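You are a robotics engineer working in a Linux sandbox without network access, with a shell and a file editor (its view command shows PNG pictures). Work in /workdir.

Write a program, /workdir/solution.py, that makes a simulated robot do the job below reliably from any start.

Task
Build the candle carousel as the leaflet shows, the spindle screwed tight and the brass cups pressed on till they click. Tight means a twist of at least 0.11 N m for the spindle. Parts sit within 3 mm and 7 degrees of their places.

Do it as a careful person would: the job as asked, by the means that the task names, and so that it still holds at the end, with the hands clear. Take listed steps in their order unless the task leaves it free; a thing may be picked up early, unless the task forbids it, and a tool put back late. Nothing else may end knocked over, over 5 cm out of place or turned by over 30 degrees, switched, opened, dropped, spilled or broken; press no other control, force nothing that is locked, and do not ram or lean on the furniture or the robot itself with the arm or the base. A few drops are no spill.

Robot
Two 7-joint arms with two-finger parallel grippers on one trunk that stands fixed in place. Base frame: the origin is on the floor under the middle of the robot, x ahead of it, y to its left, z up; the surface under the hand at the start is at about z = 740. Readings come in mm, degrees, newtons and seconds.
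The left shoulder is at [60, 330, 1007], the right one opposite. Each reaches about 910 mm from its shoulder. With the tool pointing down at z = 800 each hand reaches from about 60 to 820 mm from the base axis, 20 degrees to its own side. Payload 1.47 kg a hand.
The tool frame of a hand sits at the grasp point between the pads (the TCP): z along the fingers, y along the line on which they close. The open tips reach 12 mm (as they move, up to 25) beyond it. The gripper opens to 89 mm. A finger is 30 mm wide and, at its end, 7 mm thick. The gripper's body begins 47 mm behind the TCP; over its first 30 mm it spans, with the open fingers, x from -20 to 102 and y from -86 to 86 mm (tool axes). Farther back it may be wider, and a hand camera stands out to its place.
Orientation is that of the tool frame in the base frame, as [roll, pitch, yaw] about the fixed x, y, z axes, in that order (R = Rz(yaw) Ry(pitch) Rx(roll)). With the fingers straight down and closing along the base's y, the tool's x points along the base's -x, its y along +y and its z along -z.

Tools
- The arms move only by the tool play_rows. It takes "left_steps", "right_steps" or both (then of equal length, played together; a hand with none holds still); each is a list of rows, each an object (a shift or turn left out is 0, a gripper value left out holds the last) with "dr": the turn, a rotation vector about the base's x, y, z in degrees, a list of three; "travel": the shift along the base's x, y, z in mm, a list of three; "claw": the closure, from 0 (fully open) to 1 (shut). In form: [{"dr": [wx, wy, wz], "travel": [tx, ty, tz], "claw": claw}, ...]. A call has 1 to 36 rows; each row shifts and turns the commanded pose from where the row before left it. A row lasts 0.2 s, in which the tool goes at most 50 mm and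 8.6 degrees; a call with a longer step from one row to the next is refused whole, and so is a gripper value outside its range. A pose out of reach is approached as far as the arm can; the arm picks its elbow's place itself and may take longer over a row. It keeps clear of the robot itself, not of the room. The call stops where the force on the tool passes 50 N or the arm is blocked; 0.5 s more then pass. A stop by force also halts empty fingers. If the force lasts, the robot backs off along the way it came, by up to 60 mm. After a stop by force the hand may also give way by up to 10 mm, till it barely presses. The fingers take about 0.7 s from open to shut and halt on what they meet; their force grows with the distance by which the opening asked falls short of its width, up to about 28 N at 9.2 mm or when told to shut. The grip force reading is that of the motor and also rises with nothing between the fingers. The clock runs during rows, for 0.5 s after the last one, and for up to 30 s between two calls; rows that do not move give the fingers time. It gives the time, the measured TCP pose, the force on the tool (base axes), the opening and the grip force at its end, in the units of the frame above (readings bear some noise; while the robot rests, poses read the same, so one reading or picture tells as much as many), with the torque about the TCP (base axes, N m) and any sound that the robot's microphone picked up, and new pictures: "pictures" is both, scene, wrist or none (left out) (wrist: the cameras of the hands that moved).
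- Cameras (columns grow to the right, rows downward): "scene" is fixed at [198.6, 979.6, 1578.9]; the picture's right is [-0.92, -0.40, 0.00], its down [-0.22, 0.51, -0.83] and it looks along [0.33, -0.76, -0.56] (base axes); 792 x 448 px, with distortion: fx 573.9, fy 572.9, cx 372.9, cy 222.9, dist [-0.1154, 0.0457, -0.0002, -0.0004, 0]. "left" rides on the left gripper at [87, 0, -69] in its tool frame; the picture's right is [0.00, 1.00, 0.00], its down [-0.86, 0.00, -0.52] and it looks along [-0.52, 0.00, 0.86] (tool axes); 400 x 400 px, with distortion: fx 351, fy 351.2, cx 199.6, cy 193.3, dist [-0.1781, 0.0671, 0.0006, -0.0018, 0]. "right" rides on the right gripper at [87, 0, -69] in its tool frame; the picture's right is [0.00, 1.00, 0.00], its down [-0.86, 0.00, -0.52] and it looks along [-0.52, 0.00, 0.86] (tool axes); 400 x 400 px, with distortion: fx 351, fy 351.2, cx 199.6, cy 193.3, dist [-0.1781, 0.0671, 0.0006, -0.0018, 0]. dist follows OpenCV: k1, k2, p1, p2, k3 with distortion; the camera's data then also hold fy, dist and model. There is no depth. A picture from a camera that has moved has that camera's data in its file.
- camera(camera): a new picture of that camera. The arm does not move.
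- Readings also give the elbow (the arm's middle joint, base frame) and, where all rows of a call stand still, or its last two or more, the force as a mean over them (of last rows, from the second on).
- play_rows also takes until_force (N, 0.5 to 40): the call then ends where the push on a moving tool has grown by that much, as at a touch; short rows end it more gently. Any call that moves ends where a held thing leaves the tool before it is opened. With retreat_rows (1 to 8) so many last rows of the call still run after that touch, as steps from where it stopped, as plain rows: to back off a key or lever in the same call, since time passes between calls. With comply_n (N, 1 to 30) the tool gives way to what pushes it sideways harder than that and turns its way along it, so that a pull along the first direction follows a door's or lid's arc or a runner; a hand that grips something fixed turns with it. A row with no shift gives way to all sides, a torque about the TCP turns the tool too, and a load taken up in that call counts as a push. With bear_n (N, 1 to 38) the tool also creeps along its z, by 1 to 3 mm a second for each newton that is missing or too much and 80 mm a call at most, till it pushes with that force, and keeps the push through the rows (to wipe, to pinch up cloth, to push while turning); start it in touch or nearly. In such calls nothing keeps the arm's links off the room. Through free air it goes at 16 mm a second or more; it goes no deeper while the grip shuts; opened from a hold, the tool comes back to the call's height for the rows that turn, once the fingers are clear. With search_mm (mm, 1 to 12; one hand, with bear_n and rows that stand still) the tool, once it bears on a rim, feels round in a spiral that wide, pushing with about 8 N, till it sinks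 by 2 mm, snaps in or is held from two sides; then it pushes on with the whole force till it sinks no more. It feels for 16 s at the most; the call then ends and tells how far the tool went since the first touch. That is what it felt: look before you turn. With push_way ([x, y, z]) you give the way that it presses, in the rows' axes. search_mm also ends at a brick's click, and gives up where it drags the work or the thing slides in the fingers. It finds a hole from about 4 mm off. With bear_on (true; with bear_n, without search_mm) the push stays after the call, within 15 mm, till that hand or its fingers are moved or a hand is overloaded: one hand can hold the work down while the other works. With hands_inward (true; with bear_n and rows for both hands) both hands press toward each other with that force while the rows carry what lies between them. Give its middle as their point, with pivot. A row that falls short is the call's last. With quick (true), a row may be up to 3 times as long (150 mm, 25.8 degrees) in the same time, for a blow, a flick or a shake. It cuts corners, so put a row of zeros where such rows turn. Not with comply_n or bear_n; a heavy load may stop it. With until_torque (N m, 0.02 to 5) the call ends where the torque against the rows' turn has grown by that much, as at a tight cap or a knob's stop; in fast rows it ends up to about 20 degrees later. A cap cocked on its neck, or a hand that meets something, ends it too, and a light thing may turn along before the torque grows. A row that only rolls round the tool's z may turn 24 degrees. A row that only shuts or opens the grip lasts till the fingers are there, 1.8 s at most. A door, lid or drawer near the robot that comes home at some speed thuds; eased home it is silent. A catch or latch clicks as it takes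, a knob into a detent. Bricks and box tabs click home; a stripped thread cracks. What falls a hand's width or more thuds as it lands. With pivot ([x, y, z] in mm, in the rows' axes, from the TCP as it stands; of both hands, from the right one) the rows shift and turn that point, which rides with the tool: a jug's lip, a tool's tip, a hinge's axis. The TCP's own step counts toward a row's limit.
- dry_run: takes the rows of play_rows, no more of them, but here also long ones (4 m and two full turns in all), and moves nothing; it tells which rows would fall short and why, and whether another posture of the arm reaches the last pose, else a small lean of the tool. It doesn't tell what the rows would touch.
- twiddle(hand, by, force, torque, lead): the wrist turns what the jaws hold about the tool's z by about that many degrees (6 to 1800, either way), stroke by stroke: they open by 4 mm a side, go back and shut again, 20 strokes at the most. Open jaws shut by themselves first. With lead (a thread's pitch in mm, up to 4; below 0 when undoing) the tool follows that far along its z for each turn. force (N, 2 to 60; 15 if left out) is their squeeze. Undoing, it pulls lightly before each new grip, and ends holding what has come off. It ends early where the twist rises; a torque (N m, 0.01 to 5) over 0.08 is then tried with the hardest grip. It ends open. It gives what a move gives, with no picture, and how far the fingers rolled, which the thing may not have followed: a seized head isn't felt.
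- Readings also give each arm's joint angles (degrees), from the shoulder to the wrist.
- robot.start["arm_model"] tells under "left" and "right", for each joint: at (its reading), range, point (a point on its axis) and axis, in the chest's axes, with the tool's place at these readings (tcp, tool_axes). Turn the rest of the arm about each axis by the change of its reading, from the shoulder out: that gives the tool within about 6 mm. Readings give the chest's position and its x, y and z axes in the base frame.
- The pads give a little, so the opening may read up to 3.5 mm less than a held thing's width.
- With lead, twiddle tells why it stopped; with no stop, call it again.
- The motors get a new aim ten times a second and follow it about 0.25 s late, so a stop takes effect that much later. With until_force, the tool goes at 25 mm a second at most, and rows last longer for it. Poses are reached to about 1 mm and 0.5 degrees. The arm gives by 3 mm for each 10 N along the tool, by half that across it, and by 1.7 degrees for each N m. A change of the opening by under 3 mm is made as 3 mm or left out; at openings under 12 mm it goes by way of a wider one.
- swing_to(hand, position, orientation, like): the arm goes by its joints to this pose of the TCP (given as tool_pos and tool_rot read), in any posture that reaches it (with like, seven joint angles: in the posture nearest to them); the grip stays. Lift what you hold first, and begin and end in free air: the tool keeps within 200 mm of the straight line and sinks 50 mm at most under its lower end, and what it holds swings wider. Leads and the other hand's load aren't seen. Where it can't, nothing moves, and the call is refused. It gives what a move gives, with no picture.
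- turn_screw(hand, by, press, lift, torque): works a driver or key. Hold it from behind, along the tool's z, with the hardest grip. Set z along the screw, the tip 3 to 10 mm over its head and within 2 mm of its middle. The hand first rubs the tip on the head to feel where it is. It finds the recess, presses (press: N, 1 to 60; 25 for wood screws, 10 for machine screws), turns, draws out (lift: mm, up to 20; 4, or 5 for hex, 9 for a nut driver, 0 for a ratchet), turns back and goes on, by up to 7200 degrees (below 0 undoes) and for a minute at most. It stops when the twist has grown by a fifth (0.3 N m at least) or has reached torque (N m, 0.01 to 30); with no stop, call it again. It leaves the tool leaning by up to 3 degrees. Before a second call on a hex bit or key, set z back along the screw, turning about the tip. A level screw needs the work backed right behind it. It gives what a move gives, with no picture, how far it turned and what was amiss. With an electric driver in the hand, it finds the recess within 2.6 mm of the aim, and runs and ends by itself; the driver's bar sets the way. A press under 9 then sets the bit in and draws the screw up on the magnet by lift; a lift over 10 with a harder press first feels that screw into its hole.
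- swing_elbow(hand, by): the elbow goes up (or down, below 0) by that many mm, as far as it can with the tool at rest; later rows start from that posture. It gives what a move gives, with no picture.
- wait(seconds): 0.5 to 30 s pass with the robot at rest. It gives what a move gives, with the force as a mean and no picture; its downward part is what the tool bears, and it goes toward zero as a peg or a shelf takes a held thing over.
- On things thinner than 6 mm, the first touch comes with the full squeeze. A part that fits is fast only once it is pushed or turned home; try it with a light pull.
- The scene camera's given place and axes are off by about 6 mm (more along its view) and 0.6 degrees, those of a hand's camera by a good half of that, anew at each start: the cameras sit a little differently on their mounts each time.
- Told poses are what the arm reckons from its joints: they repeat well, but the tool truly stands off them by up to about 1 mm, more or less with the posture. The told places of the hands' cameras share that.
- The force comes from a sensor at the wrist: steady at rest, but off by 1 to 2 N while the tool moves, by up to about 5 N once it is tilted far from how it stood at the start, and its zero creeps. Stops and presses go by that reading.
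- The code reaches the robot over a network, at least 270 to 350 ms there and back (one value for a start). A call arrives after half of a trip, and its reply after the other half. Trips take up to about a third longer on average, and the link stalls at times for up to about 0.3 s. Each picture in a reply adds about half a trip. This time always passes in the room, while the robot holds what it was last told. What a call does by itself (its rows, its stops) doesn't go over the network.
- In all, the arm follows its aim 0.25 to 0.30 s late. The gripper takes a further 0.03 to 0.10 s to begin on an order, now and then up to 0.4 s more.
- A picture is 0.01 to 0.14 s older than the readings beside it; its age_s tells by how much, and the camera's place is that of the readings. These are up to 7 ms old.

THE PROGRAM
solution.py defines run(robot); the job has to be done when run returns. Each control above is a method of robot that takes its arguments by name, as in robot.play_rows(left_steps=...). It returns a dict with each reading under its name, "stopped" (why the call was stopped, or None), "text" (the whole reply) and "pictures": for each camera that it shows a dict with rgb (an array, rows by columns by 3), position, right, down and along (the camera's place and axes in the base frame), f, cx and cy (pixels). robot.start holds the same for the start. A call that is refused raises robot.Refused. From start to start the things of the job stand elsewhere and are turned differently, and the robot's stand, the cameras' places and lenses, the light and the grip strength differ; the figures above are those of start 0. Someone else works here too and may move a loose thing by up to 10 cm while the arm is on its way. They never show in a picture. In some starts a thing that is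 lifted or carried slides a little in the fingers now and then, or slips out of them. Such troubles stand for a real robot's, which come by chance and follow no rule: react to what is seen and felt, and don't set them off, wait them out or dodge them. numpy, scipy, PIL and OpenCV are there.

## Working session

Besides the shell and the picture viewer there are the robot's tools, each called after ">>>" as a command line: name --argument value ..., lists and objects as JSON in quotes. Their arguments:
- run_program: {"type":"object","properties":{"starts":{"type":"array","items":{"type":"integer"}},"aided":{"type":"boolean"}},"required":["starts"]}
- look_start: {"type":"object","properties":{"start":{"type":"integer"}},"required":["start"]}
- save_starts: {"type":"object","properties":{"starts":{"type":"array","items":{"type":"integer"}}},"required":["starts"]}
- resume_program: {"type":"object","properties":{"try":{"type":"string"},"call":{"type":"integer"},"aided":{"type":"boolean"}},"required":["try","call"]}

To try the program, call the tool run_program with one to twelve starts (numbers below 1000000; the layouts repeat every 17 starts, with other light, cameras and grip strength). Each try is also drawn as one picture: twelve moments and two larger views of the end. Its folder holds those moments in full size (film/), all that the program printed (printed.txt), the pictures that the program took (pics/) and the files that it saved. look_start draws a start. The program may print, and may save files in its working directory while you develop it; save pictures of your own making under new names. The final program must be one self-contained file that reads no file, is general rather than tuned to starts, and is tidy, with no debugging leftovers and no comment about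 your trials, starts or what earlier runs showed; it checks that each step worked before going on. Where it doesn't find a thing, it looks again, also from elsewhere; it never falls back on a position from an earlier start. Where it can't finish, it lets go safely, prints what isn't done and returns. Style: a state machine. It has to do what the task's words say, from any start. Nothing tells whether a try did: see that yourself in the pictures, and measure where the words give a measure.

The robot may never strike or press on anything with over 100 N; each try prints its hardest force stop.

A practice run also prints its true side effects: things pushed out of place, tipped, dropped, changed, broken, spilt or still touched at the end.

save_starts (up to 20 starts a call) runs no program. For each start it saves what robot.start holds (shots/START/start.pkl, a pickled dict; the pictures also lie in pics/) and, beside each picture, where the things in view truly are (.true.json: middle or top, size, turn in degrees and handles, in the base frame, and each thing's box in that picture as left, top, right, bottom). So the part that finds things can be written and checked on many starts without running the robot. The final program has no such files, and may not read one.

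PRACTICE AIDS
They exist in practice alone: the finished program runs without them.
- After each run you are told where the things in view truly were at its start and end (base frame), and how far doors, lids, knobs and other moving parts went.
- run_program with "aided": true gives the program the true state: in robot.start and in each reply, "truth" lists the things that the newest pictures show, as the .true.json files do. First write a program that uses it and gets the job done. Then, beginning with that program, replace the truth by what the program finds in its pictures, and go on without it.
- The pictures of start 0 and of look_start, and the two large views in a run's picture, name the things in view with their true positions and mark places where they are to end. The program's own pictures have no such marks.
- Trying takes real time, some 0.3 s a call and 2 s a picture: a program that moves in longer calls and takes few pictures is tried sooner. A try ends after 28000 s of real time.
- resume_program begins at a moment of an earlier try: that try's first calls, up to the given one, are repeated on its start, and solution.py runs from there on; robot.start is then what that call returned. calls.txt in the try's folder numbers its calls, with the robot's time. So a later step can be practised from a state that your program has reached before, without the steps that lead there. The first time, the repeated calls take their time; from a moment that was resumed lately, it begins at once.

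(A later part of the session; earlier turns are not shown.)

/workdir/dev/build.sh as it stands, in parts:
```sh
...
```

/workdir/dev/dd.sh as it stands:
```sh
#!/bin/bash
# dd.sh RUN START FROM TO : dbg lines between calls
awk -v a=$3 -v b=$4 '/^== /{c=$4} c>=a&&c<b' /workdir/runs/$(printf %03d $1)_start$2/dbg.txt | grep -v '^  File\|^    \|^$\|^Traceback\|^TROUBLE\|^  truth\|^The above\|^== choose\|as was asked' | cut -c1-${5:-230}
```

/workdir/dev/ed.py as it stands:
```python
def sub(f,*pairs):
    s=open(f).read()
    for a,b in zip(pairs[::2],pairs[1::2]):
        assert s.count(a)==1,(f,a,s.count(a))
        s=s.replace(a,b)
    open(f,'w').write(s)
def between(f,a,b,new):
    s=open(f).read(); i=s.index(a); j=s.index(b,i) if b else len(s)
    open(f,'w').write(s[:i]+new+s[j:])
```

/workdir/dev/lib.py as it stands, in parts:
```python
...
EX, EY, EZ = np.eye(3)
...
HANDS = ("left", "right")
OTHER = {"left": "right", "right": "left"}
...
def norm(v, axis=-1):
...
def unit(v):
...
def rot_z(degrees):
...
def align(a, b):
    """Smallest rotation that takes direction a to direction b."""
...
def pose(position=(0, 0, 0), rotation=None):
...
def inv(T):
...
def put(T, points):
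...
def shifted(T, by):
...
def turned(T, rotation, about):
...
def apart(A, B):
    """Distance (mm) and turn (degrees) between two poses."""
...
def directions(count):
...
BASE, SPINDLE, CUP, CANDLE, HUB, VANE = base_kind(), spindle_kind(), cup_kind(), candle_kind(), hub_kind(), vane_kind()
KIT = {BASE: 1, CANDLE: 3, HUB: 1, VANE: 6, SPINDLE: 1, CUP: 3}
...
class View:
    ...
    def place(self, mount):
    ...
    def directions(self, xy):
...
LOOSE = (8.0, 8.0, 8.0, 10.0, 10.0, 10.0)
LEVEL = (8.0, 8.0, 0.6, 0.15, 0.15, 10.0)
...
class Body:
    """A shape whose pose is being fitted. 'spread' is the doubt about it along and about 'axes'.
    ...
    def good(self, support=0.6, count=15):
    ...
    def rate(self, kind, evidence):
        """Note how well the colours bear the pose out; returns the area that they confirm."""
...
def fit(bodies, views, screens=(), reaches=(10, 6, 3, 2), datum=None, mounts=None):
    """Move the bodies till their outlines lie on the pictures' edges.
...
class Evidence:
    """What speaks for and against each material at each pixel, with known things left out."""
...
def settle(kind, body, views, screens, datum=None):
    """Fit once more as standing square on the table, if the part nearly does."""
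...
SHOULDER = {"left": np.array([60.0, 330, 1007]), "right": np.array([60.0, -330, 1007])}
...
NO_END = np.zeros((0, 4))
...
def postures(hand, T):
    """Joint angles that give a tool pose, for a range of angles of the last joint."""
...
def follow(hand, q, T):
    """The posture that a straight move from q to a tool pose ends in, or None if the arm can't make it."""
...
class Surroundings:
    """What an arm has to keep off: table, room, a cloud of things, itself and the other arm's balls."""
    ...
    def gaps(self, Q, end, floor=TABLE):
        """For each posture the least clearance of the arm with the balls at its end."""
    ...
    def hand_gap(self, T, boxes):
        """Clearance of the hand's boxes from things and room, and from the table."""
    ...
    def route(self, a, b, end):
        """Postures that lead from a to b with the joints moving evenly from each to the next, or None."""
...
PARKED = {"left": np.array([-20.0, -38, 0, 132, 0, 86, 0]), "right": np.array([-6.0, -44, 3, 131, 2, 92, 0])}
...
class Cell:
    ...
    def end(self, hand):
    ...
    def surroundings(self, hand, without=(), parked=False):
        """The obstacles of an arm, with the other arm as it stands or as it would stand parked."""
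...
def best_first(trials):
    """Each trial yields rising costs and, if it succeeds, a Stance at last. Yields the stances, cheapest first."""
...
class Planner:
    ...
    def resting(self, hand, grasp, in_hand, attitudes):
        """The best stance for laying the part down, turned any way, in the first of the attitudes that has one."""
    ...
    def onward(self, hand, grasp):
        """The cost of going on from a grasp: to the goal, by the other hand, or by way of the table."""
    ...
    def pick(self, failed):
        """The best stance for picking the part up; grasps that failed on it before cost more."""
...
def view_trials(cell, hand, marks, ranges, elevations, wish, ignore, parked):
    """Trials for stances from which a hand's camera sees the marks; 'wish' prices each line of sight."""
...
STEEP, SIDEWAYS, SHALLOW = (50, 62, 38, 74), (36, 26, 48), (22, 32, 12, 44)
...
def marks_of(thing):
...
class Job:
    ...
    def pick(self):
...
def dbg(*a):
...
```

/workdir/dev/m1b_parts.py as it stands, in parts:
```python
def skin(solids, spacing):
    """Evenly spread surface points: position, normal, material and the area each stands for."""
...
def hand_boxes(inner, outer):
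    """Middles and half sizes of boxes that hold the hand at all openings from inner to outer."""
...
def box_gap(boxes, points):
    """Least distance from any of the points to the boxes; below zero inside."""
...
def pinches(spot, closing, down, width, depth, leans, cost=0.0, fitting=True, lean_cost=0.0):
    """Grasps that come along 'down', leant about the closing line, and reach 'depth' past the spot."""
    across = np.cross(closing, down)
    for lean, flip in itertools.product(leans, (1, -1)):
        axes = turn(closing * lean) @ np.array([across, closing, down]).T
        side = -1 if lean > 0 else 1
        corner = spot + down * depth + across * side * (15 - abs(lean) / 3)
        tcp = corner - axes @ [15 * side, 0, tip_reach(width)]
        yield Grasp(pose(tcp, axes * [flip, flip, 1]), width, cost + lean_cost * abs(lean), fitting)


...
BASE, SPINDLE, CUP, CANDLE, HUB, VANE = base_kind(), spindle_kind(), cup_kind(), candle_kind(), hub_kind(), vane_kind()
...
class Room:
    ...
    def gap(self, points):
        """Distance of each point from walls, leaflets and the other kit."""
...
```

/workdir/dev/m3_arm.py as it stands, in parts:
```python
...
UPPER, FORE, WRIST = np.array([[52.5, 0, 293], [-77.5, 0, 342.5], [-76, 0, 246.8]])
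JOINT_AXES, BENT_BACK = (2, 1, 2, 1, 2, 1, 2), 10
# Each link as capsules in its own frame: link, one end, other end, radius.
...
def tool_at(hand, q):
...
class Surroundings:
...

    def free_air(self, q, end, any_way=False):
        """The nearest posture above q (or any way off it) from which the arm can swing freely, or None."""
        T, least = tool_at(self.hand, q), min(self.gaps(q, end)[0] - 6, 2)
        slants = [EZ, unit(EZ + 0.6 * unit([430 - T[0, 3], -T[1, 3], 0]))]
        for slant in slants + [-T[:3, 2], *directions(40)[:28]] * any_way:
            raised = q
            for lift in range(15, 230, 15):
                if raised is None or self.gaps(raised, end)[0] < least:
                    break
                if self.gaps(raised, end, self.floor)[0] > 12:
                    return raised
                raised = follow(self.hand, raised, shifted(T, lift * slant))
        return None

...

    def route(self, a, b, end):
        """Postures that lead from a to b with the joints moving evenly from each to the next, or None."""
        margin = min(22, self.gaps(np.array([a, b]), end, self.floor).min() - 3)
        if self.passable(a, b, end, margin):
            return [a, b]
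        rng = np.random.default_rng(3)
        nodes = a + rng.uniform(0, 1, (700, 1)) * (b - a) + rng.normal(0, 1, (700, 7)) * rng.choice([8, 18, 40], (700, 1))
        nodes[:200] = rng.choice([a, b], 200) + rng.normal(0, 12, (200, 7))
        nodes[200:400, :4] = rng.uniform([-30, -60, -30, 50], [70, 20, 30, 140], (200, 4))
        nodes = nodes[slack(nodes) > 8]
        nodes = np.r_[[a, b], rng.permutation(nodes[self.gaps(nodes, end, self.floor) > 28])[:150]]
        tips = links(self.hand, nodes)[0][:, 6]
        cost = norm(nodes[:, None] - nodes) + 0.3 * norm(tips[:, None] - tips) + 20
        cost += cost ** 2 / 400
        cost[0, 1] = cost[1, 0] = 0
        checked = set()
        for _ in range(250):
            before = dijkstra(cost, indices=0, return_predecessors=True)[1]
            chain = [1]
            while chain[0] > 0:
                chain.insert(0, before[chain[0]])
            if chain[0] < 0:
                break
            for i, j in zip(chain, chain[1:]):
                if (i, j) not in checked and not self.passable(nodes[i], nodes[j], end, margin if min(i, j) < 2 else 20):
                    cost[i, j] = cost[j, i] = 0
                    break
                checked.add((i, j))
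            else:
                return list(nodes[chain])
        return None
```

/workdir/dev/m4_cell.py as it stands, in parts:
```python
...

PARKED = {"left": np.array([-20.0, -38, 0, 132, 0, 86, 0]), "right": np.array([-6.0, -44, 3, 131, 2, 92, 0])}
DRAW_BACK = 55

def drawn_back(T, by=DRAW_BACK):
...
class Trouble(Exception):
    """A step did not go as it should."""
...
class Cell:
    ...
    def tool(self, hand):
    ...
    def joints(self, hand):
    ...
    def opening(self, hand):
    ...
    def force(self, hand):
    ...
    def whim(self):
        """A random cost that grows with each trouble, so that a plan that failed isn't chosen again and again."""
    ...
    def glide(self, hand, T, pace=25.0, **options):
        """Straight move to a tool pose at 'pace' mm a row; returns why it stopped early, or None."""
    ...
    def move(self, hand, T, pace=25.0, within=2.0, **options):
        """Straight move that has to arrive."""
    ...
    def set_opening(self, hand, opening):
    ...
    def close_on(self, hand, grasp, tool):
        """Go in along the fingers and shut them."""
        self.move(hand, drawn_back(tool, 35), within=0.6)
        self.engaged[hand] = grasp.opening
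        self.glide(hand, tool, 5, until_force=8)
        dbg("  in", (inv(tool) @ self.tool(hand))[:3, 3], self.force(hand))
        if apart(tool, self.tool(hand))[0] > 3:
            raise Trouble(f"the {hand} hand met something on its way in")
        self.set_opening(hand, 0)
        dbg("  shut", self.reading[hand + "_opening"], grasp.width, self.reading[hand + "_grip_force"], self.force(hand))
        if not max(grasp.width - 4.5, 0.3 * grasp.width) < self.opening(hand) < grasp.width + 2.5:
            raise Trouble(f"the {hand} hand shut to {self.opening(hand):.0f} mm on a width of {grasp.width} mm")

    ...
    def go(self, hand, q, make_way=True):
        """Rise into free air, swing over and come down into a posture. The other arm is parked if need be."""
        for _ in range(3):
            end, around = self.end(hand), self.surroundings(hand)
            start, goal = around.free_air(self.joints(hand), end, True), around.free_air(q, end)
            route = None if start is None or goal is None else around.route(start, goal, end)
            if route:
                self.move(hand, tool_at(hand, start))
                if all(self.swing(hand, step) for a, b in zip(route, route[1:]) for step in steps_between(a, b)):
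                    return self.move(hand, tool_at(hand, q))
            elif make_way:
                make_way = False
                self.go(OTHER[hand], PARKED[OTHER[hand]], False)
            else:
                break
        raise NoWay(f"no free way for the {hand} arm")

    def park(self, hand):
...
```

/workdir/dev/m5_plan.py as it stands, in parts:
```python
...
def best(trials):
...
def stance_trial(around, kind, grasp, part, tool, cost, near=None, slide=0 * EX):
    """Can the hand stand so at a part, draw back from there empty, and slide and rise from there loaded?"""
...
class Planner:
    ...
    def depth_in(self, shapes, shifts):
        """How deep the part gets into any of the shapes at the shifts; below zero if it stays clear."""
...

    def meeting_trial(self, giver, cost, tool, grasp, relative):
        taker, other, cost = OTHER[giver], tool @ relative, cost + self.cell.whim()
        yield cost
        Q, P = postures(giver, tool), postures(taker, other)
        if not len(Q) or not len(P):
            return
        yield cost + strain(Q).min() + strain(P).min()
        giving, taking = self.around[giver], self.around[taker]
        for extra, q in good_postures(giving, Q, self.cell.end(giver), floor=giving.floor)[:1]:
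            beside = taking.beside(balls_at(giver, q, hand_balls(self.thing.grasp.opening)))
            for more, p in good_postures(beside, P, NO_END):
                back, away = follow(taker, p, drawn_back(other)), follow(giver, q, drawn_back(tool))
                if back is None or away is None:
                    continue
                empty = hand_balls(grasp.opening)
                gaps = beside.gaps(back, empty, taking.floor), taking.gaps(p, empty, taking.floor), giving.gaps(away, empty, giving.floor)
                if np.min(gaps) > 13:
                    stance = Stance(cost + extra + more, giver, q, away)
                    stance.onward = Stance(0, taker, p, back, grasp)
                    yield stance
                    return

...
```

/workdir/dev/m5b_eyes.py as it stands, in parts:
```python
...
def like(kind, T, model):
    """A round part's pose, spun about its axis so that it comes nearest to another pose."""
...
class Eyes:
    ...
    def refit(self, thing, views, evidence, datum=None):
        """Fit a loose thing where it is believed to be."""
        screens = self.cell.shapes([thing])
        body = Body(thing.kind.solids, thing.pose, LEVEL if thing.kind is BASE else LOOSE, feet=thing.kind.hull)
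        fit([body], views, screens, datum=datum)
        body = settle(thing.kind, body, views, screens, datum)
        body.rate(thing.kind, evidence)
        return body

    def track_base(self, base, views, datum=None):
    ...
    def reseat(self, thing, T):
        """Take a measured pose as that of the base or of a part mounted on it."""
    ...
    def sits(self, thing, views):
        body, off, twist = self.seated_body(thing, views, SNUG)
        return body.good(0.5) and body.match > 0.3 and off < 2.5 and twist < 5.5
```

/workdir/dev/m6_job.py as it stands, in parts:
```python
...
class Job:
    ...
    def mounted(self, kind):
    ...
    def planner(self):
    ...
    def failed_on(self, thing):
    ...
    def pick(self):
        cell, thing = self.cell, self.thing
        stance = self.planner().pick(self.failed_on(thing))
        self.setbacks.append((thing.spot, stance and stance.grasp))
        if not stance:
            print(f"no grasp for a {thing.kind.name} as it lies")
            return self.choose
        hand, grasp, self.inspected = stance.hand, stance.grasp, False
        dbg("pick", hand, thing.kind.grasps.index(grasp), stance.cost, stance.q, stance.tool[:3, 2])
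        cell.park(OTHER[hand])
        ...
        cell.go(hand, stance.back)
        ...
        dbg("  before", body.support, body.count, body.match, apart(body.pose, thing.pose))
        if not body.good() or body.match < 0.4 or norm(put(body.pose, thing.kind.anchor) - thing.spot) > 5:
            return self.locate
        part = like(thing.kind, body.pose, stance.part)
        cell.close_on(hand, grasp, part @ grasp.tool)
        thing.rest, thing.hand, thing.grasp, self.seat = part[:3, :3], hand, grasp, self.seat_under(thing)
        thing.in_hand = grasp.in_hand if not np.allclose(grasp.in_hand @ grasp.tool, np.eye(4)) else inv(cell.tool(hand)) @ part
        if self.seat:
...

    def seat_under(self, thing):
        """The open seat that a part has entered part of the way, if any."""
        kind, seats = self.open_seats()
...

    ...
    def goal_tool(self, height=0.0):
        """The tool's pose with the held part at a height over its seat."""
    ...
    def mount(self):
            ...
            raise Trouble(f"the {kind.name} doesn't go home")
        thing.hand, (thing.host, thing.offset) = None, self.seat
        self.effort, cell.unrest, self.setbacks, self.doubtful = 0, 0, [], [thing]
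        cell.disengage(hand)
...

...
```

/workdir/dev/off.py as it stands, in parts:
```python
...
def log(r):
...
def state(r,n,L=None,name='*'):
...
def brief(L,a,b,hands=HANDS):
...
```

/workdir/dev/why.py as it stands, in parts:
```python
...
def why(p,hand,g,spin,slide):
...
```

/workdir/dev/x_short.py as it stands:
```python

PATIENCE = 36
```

```bash
cd /workdir/dev; python3 - <<'P'
from ed import *
sub('m5_plan.py',
'''    def meeting_trial(self, giver, cost, tool, grasp, relative):
''','''    def roomy_shifts(self):
        """Level shifts that take the part to where there is more room and less of a reach, as (cost, shift)."""
        shapes, offers = self.cell.shapes([self.thing]), []
        allowed = max(self.depth_in(shapes, [0 * EX]), -2)
        for shift in (rot_z(a) @ EX * length for length in (35, 60, 90) for a in range(0, 360, 30)):
            cloud = self.thing.cloud + shift
            room = min(self.around["left"].tree.query(cloud)[0].min(), self.cell.room.gap(cloud).min() - 20)
            reach = min(norm((self.thing.spot + shift - shoulder)[:2]) for shoulder in SHOULDER.values())
            blocked = max(0, self.depth_in(shapes, np.linspace(0 * EX, shift, 10) + EZ) - allowed)
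            offers.append((0.01 * max(0, 50 - room) ** 2 + 0.25 * max(0, reach - 600, 350 - reach) + 5 * blocked + self.cell.whim(), shift))
        return sorted(offers, key=lambda offer: offer[0])[:8]

    def pressing_points(self):
        """A few points in the middle of the part's upward faces."""
        surface = skin(self.kind.solids, 4)
        points = put(self.thing.pose, surface[surface[:, 3:6] @ self.thing.pose[2, :3] > 0.75, :3])
        crowd, chosen = (norm(points[:, None] - points) < 13).sum(1), []
        while crowd.any() and len(chosen) < 3:
            chosen.append(points[crowd.argmax()])
            crowd[norm(points - chosen[-1]) < 12] = 0
        return chosen

    def drag_trial(self, hand, touch, shift, cost):
        cloud = self.thing.cloud
        for step in stance_trial(self.around[hand], self.kind, touch, self.thing.pose, touch.tool, cost + touch.cost, None, shift):
            if isinstance(step, Stance):
                way = [shifted(drawn_back(touch.tool, d), EZ * 4) for d in (0, 18, 36)]
                if min(box_gap(touch.boxes, put(inv(T), cloud)) for T in way) < 1:
                    return
                q = step.q
                for T in (shifted(touch.tool, share * shift) for share in (0.25, 0.5, 0.75, 1)):
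                    q = follow(hand, q, T)
                    if q is None or self.around[hand].gaps(q, NO_END)[0] < 10 or self.around[hand].hand_gap(T, touch.boxes)[0] < 2:
                        return
                step.slide = shift
            yield step

    def drag(self):
        """The best stance for pressing on the part with shut fingers and dragging it along by 'slide'."""
        touches = [touch for k, point in enumerate(self.pressing_points()) for a in range(0, 360, 20)
                   for touch in pinches(point, rot_z(a) @ EY, -EZ, 0, 0, (20, 35, 45, 55), 3 * k, False, 0.1)]
        for touch in touches:
            touch.boxes = hand_boxes(0, 0)
        return best(self.drag_trial(hand, touch, shift, cost) for cost, shift in self.roomy_shifts() for touch in touches for hand in HANDS)

    def meeting_trial(self, giver, cost, tool, grasp, relative):
''')
sub('m1b_parts.py',
'''        corner = spot + down * depth + across * side * (15 - abs(lean) / 3)
''','''        corner = spot + down * depth + across * side * (15 - abs(lean) / 3) * (width > 0)
''')
sub('m6_job.py',
'''        if not stance:
            print(f"no grasp for a {thing.kind.name} as it lies")
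            return self.choose
''','''        if not stance or stance.cost + 20 * len(self.failed_on(thing)) > self.rng_limit():
            return self.drag
'''.replace("stance.cost + 20 * len(self.failed_on(thing)) > self.rng_limit()","len(self.failed_on(thing)) % 4 == 0"),
'''    def seat_under(self, thing):
''','''    def drag(self):
        """With no grasp to be had, press on the part with shut fingers and draw it to a better place."""
        cell, thing = self.cell, self.thing
        stance = self.planner().drag()
        if not stance:
            raise Trouble(f"there is no getting at a {thing.kind.name} as it lies")
        hand = stance.hand
        dbg("drag", hand, stance.cost, stance.slide, stance.tool[:3, 3], stance.tool[:3, 2], stance.q)
        cell.park(OTHER[hand])
        cell.set_opening(hand, 0)
        cell.go(hand, stance.back)
        cell.move(hand, shifted(stance.tool, EZ * 4), 8, 0.6)
        cell.engaged[hand] = 0
        if cell.glide(hand, shifted(stance.tool, EZ * -5), 2, until_force=3):
            dbg("  pressed", cell.tool(hand)[:3, 3] - stance.tool[:3, 3], cell.force(hand))
            cell.glide(hand, shifted(cell.tool(hand), stance.slide), 5, bear_n=4, push_way=[0, 0, -1])
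            dbg("  dragged", cell.tool(hand)[:3, 3] - stance.tool[:3, 3], cell.force(hand))
            thing.pose = shifted(thing.pose, stance.slide)
        cell.move(hand, shifted(cell.tool(hand), EZ * 45), 8)
        del cell.engaged[hand]
        return self.locate

    def seat_under(self, thing):
''')
sub('m4_cell.py',
'''        if not max(grasp.width - 4.5, 0.3 * grasp.width) < self.opening(hand) < grasp.width + 2.5:
''','''        leeway = 2.5 + 0.4 * max(0, grasp.opening - grasp.width - 12)
        if not max(grasp.width - 4.5, 0.3 * grasp.width) < self.opening(hand) < grasp.width + leeway:
''')
sub('m5b_eyes.py',
'''        screens = self.cell.shapes([thing])
        body = Body(thing.kind.solids, thing.pose, LEVEL if thing.kind is BASE else LOOSE, feet=thing.kind.hull)
        fit([body], views, screens, datum=datum)
        body = settle(thing.kind, body, views, screens, datum)
        body.rate(thing.kind, evidence)
        return body
''','''        kind, screens, fits = thing.kind, self.cell.shapes([thing]), []
        for T in [thing.pose] + ([] if kind.twin is None or thing.pose[2, 2] > 0.95 else [thing.pose @ kind.twin]):
            body = Body(kind.solids, T, LEVEL if kind is BASE else LOOSE, feet=kind.hull)
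            fit([body], views, screens, datum=datum)
            body = settle(kind, body, views, screens, datum)
            fits.append((body.rate(kind, evidence) * body.support, body))
        return max(fits, key=lambda entry: entry[0])[1]
''')
sub('m6_job.py',
'''        if not body.good() or body.match < 0.4 or norm(put(body.pose, thing.kind.anchor) - thing.spot) > 5:
            return self.locate
        part = like(thing.kind, body.pose, stance.part)
''','''        part = like(thing.kind, body.pose, stance.part)
        if not body.good() or body.match < 0.4 or norm(put(part, thing.kind.anchor) - thing.spot) > 5 or apart(part, stance.part)[1] > 15:
            return self.locate
''')
P
./build.sh - x_short.py
cat > t7.py <<'P'
from off import *
cases=[((19,5),816),((19,6),775),((19,6),780),((19,7),86),((19,11),759),((19,11),764),((18,3),957),((18,1),678)]
for r,n in cases:
    job,st=state(r,n,name='pick'); t=job.thing; t0=time.time()
    p=job.planner(); s=p.drag()
    if not s: print(r,n,'none',time.time()-t0); continue
    print(r,n,s.hand,'cost %.0f'%s.cost,'slide',s.slide.round(),'point',put(inv(t.pose)@s.tool,[0,0,25]).round(),'world z',s.tool[:3,2].round(2),s.q.round(),'%.0fs'%(time.time()-t0))
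job,st=state((18,1),946,name='pick'); t=job.thing
ev=[Evidence(v,job.cell.shapes([t])) for v in job.views]
b=job.eyes.refit(t,job.views,ev); print(b.support,b.match,b.pose.round(2))
P
python3 t7.py
```

```text
2432 lines
(19, 5) 816 right cost 26 slide [-90.   0.   0.] point [24. -5. 11.] world z [ 0.32  0.12 -0.94] [26. 48.  0. 86. -5. 26. 10.] 3s
(19, 6) 775 right cost 10 slide [-90.   0.   0.] point [87.  3. 24.] world z [ 0.34  0.   -0.94] [ 1. 41.  1. 94. -3. 25.  4.] 3s
(19, 6) 780 none 34.595123052597046
(19, 7) 86 left cost 34 slide [30. 17.  0.] point [-18.  16. 139.] world z [ 0.32 -0.12 -0.94] [ 13.  38.   1. 100.   4.  22. -10.] 3s
(19, 11) 759 right cost 18 slide [-90.   0.   0.] point [90.  1. 21.] world z [ 0.34  0.   -0.94] [10. 44. -2. 89. -4. 27. 12.] 5s
(19, 11) 764 right cost 6 slide [-52.  30.   0.] point [ 20.  -6. -10.] world z [ 0.34 -0.   -0.94] [-10.  35.   1. 109.  10.  16. -18.] 3s
(18, 3) 957 right cost 66 slide [-45.  78.   0.] point [ 3. -8. 13.] world z [ 0.26  0.22 -0.94] [ 22.  66.   2.  52.   7.  43. -22.] 3s
(18, 1) 678 right cost 9 slide [-60.   0.   0.] point [53. -6. 18.] world z [-0.17 -0.3  -0.94] [ 17.  62.  -1.  51. -13.  82. -40.] 6s
0.9567901234567902 0.6731824424083778 [[-4.6000e-01  5.9000e-01  6.7000e-01  7.0672e+02]
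 [-8.7000e-01 -1.4000e-01 -4.8000e-01 -1.5838e+02]
 [-1.9000e-01 -8.0000e-01  5.7000e-01  7.5733e+02]
 [ 0.0000e+00  0.0000e+00  0.0000e+00  1.0000e+00]]
```

```bash
cd /workdir/dev; cat > t7.py <<'P'
from why import *
job,st=state((19,6),780,name='pick'); t=job.thing; p=job.planner()
print(p.pressing_points(), p.roomy_shifts()[:3])
pt=p.pressing_points()[0]; sl=p.roomy_shifts()[0][1]
for a in (340,0,20):
  for lean in (35,45,55,65):
    for g in pinches(pt, rot_z(a)@EY, -EZ,0,0,(lean,-lean)):
        if g.tool[0,2]<0: continue
        g.boxes=hand_boxes(0,0); g.tool=inv(t.pose)@g.tool
        print(a,lean,(t.pose@g.tool)[:3,0].round(1),why(p,'right',g,np.eye(4),sl), postures('right',t.pose@g.tool)[:1].round())
P
python3 t7.py
```

```text
[array([ 901.9952169 , -312.92997816,  746.96503513]), array([ 901.87461631, -300.54826163,  748.83460759]), array([ 911.271078  , -320.79208982,  746.45065058])] [(np.float64(47.38300964489469), array([-77.94228634, -45.        ,   0.        ])), (np.float64(53.97256262254501), array([-45.        , -77.94228634,   0.        ])), (np.float64(58.05051934403315), array([-30.        , -51.96152423,   0.        ]))]
340 35 [-0.8  0.3 -0.6] ('gap4', np.float64(-2.7277900018571017)) [[   8.   86.  -20.   24.    3.   40. -150.]]
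340 35 [ 0.8 -0.3  0.6] ('air loaded', 0) [[  8.  86. -20.  24.   3.  40.  30.]]
340 45 [-0.7  0.2 -0.7] ('table0', np.float64(-3.7890798249676436)) [[  28.   87.  -56.   49.   55.   23. -168.]]
340 45 [ 0.7 -0.2  0.7] ('air loaded', 0) [[ 31.  93. -71.  48.  73.  29.   8.]]
340 55 [-0.5  0.2 -0.8] ('table0', np.float64(-26.561404591369183)) [[  32.   88.  -55.   56.   57.    8. -168.]]
340 55 [ 0.5 -0.2  0.8] ('gap4', np.float64(-1.0603731130199776)) [[ 35.  95. -68.  54.  76.  14.   6.]]
340 65 [-0.4  0.1 -0.9] ('table0', np.float64(-48.315045451961964)) [[  36.   98.  -65.   56.   70.   -0. -168.]]
340 65 [ 0.4 -0.1  0.9] ('gap4', np.float64(-9.459498961234488)) [[ 37. 100. -69.  55.  76.   2.  10.]]
0 35 [-0.8  0.  -0.6] ('air loaded', 0) [[  -5.   78.   17.   40.  -26.   29. -168.]]
0 35 [ 0.8 -0.   0.6] ('air loaded', 0) [[ 17.  85. -50.  36.  64.  38. -18.]]
0 45 [-0.7  0.  -0.7] ('table0', np.float64(-3.78907982496753)) [[  -1.   71.    2.   59.  -14.    6. -168.]]
0 45 [ 0.7 -0.   0.7] ('air loaded', 0) [[ 22.  79. -39.  52.  74.  19. -36.]]
0 55 [-0.6 -0.  -0.8] ('table0', np.float64(-26.561404591369296)) [[   3.   72.   -5.   65.   -8.  -12. -168.]]
0 55 [0.6 0.  0.8] ('air loaded', 0) [[ 12.  75.  -8.  52.  80.  -3. -68.]]
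0 65 [-0.4  0.  -0.9] ('table0', np.float64(-48.31504545196208)) [[   6.   76.  -10.   66.   -2.  -27. -168.]]
0 65 [ 0.4 -0.   0.9] ('gap0', np.float64(-4.454829585090579)) [[ -11.  113.  134.   46.   13.  -41. -148.]]
20 35 [-0.8 -0.3 -0.6] ('back', 0) [[  5.  85. -29.  26.  53.  43. 140.]]
20 35 [0.8 0.3 0.6] ('back', 0) [[  5.  85. -29.  26.  53.  43. -40.]]
20 45 [-0.7 -0.2 -0.7] ('table0', np.float64(-3.78907982496753)) [[ 10.  74. -21.  49.  71.  27. 114.]]
20 45 [0.7 0.2 0.7] ('air loaded', 0) [[ 10.  74. -21.  49.  71.  27. -66.]]
20 55 [-0.5 -0.2 -0.8] ('table0', np.float64(-26.561404591369296)) [[-2. 71.  9. 55. 76. 11. 86.]]
20 55 [0.5 0.2 0.8] ('air loaded', 0) [[ -2.  71.   9.  55.  76.  11. -94.]]
20 65 [-0.4 -0.1 -0.9] ('table0', np.float64(-48.315045451961964)) [[-22.  81.  53.  54.  78.  -3.  44.]]
20 65 [0.4 0.1 0.9] ('gap4', np.float64(-6.9712092058509825)) [[ -22.   81.   53.   54.   78.   -3. -136.]]
```

```bash
cd /workdir/dev; python3 - <<'P'
from ed import *
sub('m3_arm.py',
'''    def free_air(self, q, end, any_way=False):
        """The nearest posture above q (or any way off it) from which the arm can swing freely, or None."""
''','''    def free_air(self, q, end):
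        """The nearest posture straight above q, or else aslant, from which the arm can swing freely; or None."""
''',
'''        slants = [EZ, unit(EZ + 0.6 * unit([430 - T[0, 3], -T[1, 3], 0]))]
        for slant in slants + [-T[:3, 2], *directions(40)[:28]] * any_way:
''','''        for slant in [EZ, unit(EZ + 0.6 * unit([430 - T[0, 3], -T[1, 3], 0])), -T[:3, 2], *directions(40)[:rising]]:
''',
'''    def free_air(self, q, end):''','''    def free_air(self, q, end, rising=12):''')
sub('m4_cell.py','around.free_air(self.joints(hand), end, True)','around.free_air(self.joints(hand), end, 28)')
P
./build.sh - x_short.py
cat > t7.py <<'P'
from off import *
cases=[((19,5),816),((19,6),780)]
for r,n in cases:
    job,st=state(r,n,name='pick'); t=job.thing; t0=time.time()
    p=job.planner(); s=p.pick([])
    if s:
        g=s.grasp
        print(r,n,s.hand,t.kind.grasps.index(g),'cost %.0f w %.1f o %.1f'%(s.cost,g.width,g.opening),'tcp',g.tool[:3,3].round(),'z',g.tool[:3,2].round(2),'world z',s.tool[:3,2].round(2),'onward %.0f'%p.onward(s.hand,g),'%.0fs'%(time.time()-t0), bool(p.resting(s.hand,g,g.in_hand,[s.part[:3,:3]])))
    s=p.drag()
    if not s: print(r,n,'none',time.time()-t0); continue
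    print(r,n,s.hand,'cost %.0f'%s.cost,'slide',s.slide.round(),'point',put(inv(t.pose)@s.tool,[0,0,25]).round(),'world z',s.tool[:3,2].round(2),s.q.round(),'%.0fs'%(time.time()-t0))
P
python3 t7.py
```

```text
2431 lines
(19, 5) 816 right 749 cost 111 w 43.3 o 55.3 tcp [  8. -25.   0.] z [0.71 0.71 0.  ] world z [ 0.78 -0.24 -0.57] onward 70 2s True
(19, 5) 816 right cost 26 slide [-90.   0.   0.] point [24. -5. 11.] world z [ 0.32  0.12 -0.94] [26. 48.  0. 86. -5. 26. 10.] 4s
(19, 6) 780 right cost 59 slide [-78. -45.   0.] point [20. -9. -8.] world z [ 0.57 -0.   -0.82] [ 2. 76. -1. 41. -1. 27.  2.] 3s
```

```bash
cd /workdir/dev; cat > t7.py <<'P'
from off import *
job,st=state((19,10),425,name='locate'); c=job.cell
for h in HANDS:
    a=c.surroundings(h); q=c.joints(h); print(h,q.round(),c.tool(h)[:3,3].round(),a.gaps(q,c.end(h)), a.gaps(q,c.end(h),a.floor), a.free_air(q,c.end(h),28))
    s=a.free_air(q,c.end(h),28); g=a.free_air(PARKED[h],c.end(h))
    print('  route',s is not None and g is not None and a.route(s,g,c.end(h)))
P
python3 t7.py; ./dd.sh 19 10 419 427 200
```

```text
left [ 60.  -6. -10. 141. -13.  39.  56.] [349.  19. 883.] [18.00860399] [18.00860399] [ 60.   -6.3 -10.4 141.  -13.3  38.7  56.4]
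  route [array([ 60. ,  -6.3, -10.4, 141. , -13.3,  38.7,  56.4]), array([  9.80286193, -19.73257575,   0.19942246, 139.07734195,
         4.56796441,  72.65316312,  19.03866102]), array([-20., -38.,   0., 132.,   0.,  86.,   0.])]
right [ 14.  -8.   9. 147.  55.  47.  62.] [377. -84. 878.] [29.20016133] [29.20016133] [ 14.1  -7.9   9.  146.8  55.4  46.9  61.7]
  route [array([ 14.1,  -7.9,   9. , 146.8,  55.4,  46.9,  61.7]), array([ -6., -44.,   3., 131.,   2.,  92.,   0.])]
== mount call 419 t 874 real 826 cpu 112 candle
  touch True -0.31 [-0.10 -0.30 -0.10] [-0.10 -0.20 -0.30]
  host cup 0.96 53 [-0.94 -0.31 0.15] (1.00 0.85) ([-1.56 -1.17 -0.30] [-0.46 0.04 -0.75])
  seated candle 0.82 40 0.40 724.9 [-0.12 -0.25 -0.86] [-0.03 0.02 -0.00]
== locate call 425 t 882 real 833 cpu 113 candle
<run_path>.Trouble: no camera gets a view of the place
== recover call 426 t 888 real 841 cpu 117 candle
== inspect call 426 t 888 real 841 cpu 117 candle
  host cup 0.79 41 [-1.38 0.17 0.42] (1.45 3.94) ([1.18 -0.36 0.35] [0.01 -0.39 -0.68])
  seated candle 0.93 37 0.45 999.9 [-0.62 0.27 -1.16] [0.11 0.45 -0.00]
  host cup 0.62 41 [0.71 0.07 0.30] (0.77 2.83) ([1.12 -0.35 -0.21] [0.16 0.20 -0.49])
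  seated candle 0.87 34 0.45 939.5 [-0.33 -0.27 -1.06] [-0.24 0.31 -0.00]
```

```bash
cd /workdir/dev; cat > t7.py <<'P'
from off import *
L=log((19,10)); brief(L,426,429)
job,st=state((19,10),425,name='locate'); c=job.cell; th=job.thing
c.reading.update(L[426][2])
trials = [view_trials(c, h, marks_of(th), (230,280), STEEP, None, [th], True) for h in HANDS]
for s in itertools.islice(best_first(itertools.chain(*trials)), 8):
    h=s.hand; a=c.surroundings(h); e=c.end(h)
    g=a.free_air(s.q,e); s0=a.free_air(c.joints(h),e,28)
    print(h,s.cost.round(),s.q.round(),g is not None, s0 is not None, g is not None and a.route(s0,g,e) is not None)
for h in HANDS:
    a=c.surroundings(h); q=c.joints(h); s=a.free_air(q,c.end(h),28); g=a.free_air(PARKED[h],c.end(h))
    print(h,a.gaps(q,c.end(h)),'  route',s is not None and g is not None and a.route(s,g,c.end(h)) is not None)
P
python3 t7.py
```

```text
426 swing r like [-6, -44, 3, 131, 2, 92, 0] | t888 [313, -335, 1104] F [0.9, 0.4, 0.5] o 88.8 [-6, -44, 3, 131, 2, 92, 0] 
427 swing l like [59, -19, -28, 150, -21, 45, 103] | t894 [376, 156, 885] F [0.2, -0.6, 0.0] o 25.6 [56, -19, -24, 150, -20, 44, 102] 
428 swing l like [57, -14, -18, 136, 2, 51, 138] | t896 [376, 60, 949] F [0.5, 0.2, -1.0] o 25.6 [56, -14, -17, 136, 2, 51, 138] 
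429 play_ l 1x{'claw': 0.0} | t897 [376, 61, 949] F [0.5, -0.2, -0.4] o 88.3 [56, -14, -17, 136, 2, 51, 138] 
left 21.0 [ 12.  18.  -4. 107.   8.  48. 144.] True True False
left 22.0 [ 13.  10.  -3. 129.   3.  12.  54.] True True False
left 22.0 [ 32.  11. -14. 127. -51.  16.  -4.] True True False
left 22.0 [ 22.  18.   4. 115. -52.  37.  16.] True True False
left 22.0 [ 11.  21.  -5. 102.  11.  52. 120.] True True False
left 23.0 [  15.   19.    2.  106.   -8.   49. -138.] True True True
left 23.0 [ 17.  10.  -8. 129.  58.  14.   6.] True True False
left 23.0 [  26.   23.   -8.  100.   -6.   53. -118.] True True True
left [18.66534605]   route True
right [74.56206493]   route True
```

```bash
cd /workdir/dev; python3 - <<'P'
from ed import *
sub('m3_arm.py',
'''        nodes = np.r_[[a, b], rng.permutation(nodes[self.gaps(nodes, end, self.floor) > 28])[:150]]
''','''        raised = [follow(self.hand, q, shifted(tool_at(self.hand, q), EZ * lift)) for q in (a, b) for lift in (40, 90, 150)]
        nodes = np.r_[[PARKED[self.hand]] + [q for q in raised if q is not None], rng.permutation(nodes)]
        nodes = np.r_[[a, b], nodes[self.gaps(nodes, end, self.floor) > 24][:150]]
''',
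'''JOINT_AXES, BENT_BACK =''','''PARKED = {"left": np.array([-20.0, -38, 0, 132, 0, 86, 0]), "right": np.array([-6.0, -44, 3, 131, 2, 92, 0])}
JOINT_AXES, BENT_BACK =''')
sub('m4_cell.py','''PARKED = {"left": np.array([-20.0, -38, 0, 132, 0, 86, 0]), "right": np.array([-6.0, -44, 3, 131, 2, 92, 0])}
''','')
sub('m5b_eyes.py',
'''        return body.good(0.5) and body.match > 0.3 and off < 2.5 and twist < 5.5''',
'''        return body.good(0.5) and body.match > (0.15 if body.good(0.8, 25) else 0.3) and off < 2.5 and twist < 5.5''')
sub('m6_job.py',
'''        thing.hand, (thing.host, thing.offset) = None, self.seat
''','''        if kind is VANE and len(self.mounted(VANE)) == KIT[VANE] - 1:
            hub = self.seat[0]
            self.eyes.reseat(hub, turned(hub.pose, align(hub.pose[:3, 2], EZ), put(hub.pose, EZ * HUB.depth)))
            cell.glide(hand, self.goal_tool(), 1)
        thing.hand, (thing.host, thing.offset) = None, self.seat
''')
P
./build.sh - x_short.py; sed -i '/brief/s/; brief.*//' t7.py; time python3 t7.py
```

```text
2437 lines
left 21.0 [ 12.  18.  -4. 107.   8.  48. 144.] True True True
left 22.0 [ 13.  10.  -3. 129.   3.  12.  54.] True True False
left 22.0 [ 32.  11. -14. 127. -51.  16.  -4.] True True False
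left 22.0 [ 22.  18.   4. 115. -52.  37.  16.] True True False
left 22.0 [ 11.  21.  -5. 102.  11.  52. 120.] True True False
left 23.0 [  15.   19.    2.  106.   -8.   49. -138.] True True False
left 23.0 [ 17.  10.  -8. 129.  58.  14.   6.] True True False
left 23.0 [  26.   23.   -8.  100.   -6.   53. -118.] True True False
left [18.66534605]   route True
right [74.56206493]   route True
real	0m7.888s
user	0m7.775s
sys	0m0.283s
```

```bash
cd /workdir/dev; cat >> t7.py <<'P'
    
h='left'; a=c.surroundings(h); e=c.end(h); q=c.joints(h)
goal=np.array([13.,10,-3,129,3,12,54]); print(a.gaps(goal,e,a.floor), a.gaps(PARKED[h],e,a.floor))
for x,y in ((q,goal),(q,PARKED[h]),(PARKED[h],goal)):
    print(a.gaps(np.linspace(x,y,12),e,a.floor).round())
for lift in (40,90,150):
    r=follow(h,q,shifted(tool_at(h,q),EZ*lift)); print(r.round(), a.gaps(np.linspace(q,r,5),e,a.floor).round(), a.gaps(np.linspace(r,PARKED[h],12),e,a.floor).round())
n=[0]; old=Surroundings.passable
def p(s,*x): r=old(s,*x); n.append(r); return r
Surroundings.passable=p; print(a.route(q,goal,e), len(n), sum(n))
P
python3 t7.py | tail -8
```

```text
[56.90940311] [94.58217405]
[ 19.  -3. -15.   6.  33.  59.  60.  61.  63.  64.  65.  57.]
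[19. 17. 44. 45. 47. 68. 86. 98. 97. 97. 98. 95.]
[95. 97. 99. 99. 98. 97. 97. 97. 97. 98. 78. 57.]
[ 60. -10. -10. 138. -13.  46.  55.] [19. 19. 18. 19. 19.] [19. 30. 34. 34. 52. 72. 89. 98. 97. 97. 98. 95.]
[ 61. -14. -10. 133. -12.  55.  54.] [19. 17. 17. 19. 14.] [14. 21. 24. 38. 58. 75. 90. 98. 97. 97. 98. 95.]
[ 61. -16.  -9. 125. -11.  65.  53.] [19. 13. 21. 15.  7.] [ 7. 13. 24. 43. 62. 78. 92. 98. 97. 97. 98. 95.]
None 152 0
```

```bash
cd /workdir/dev; python3 - <<'P'
from ed import *
sub('m3_arm.py',
'''    def route(self, a, b, end):
''','''    def route(self, a, b, end, wanted=21):
''',
'''        margin = min(22, self.gaps(np.array([a, b]), end, self.floor).min() - 3)
''','''        margin = min(wanted, self.gaps(np.array([a, b]), end, self.floor).min() - 4)
''',
'''self.floor) > 24][:150]]''','''self.floor) > wanted + 4][:150]]''',
'''margin if min(i, j) < 2 else 20):''','''margin if min(i, j) < 2 else wanted):''',
'''                return list(nodes[chain])
        return None
''','''                return list(nodes[chain])
        return self.route(a, b, end, 9) if wanted > 9 else None
''')
P
./build.sh - x_short.py; time python3 t7.py | head -8 | cut -c1-80
```

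```text
2437 lines
left 21.0 [ 12.  18.  -4. 107.   8.  48. 144.] True True True
left 22.0 [ 13.  10.  -3. 129.   3.  12.  54.] True True True
left 22.0 [ 32.  11. -14. 127. -51.  16.  -4.] True True True
left 22.0 [ 22.  18.   4. 115. -52.  37.  16.] True True True
left 22.0 [ 11.  21.  -5. 102.  11.  52. 120.] True True True
left 23.0 [  15.   19.    2.  106.   -8.   49. -138.] True True True
left 23.0 [ 17.  10.  -8. 129.  58.  14.   6.] True True True
left 23.0 [  26.   23.   -8.  100.   -6.   53. -118.] True True True
real	0m9.574s
user	0m8.976s
sys	0m0.459s
```

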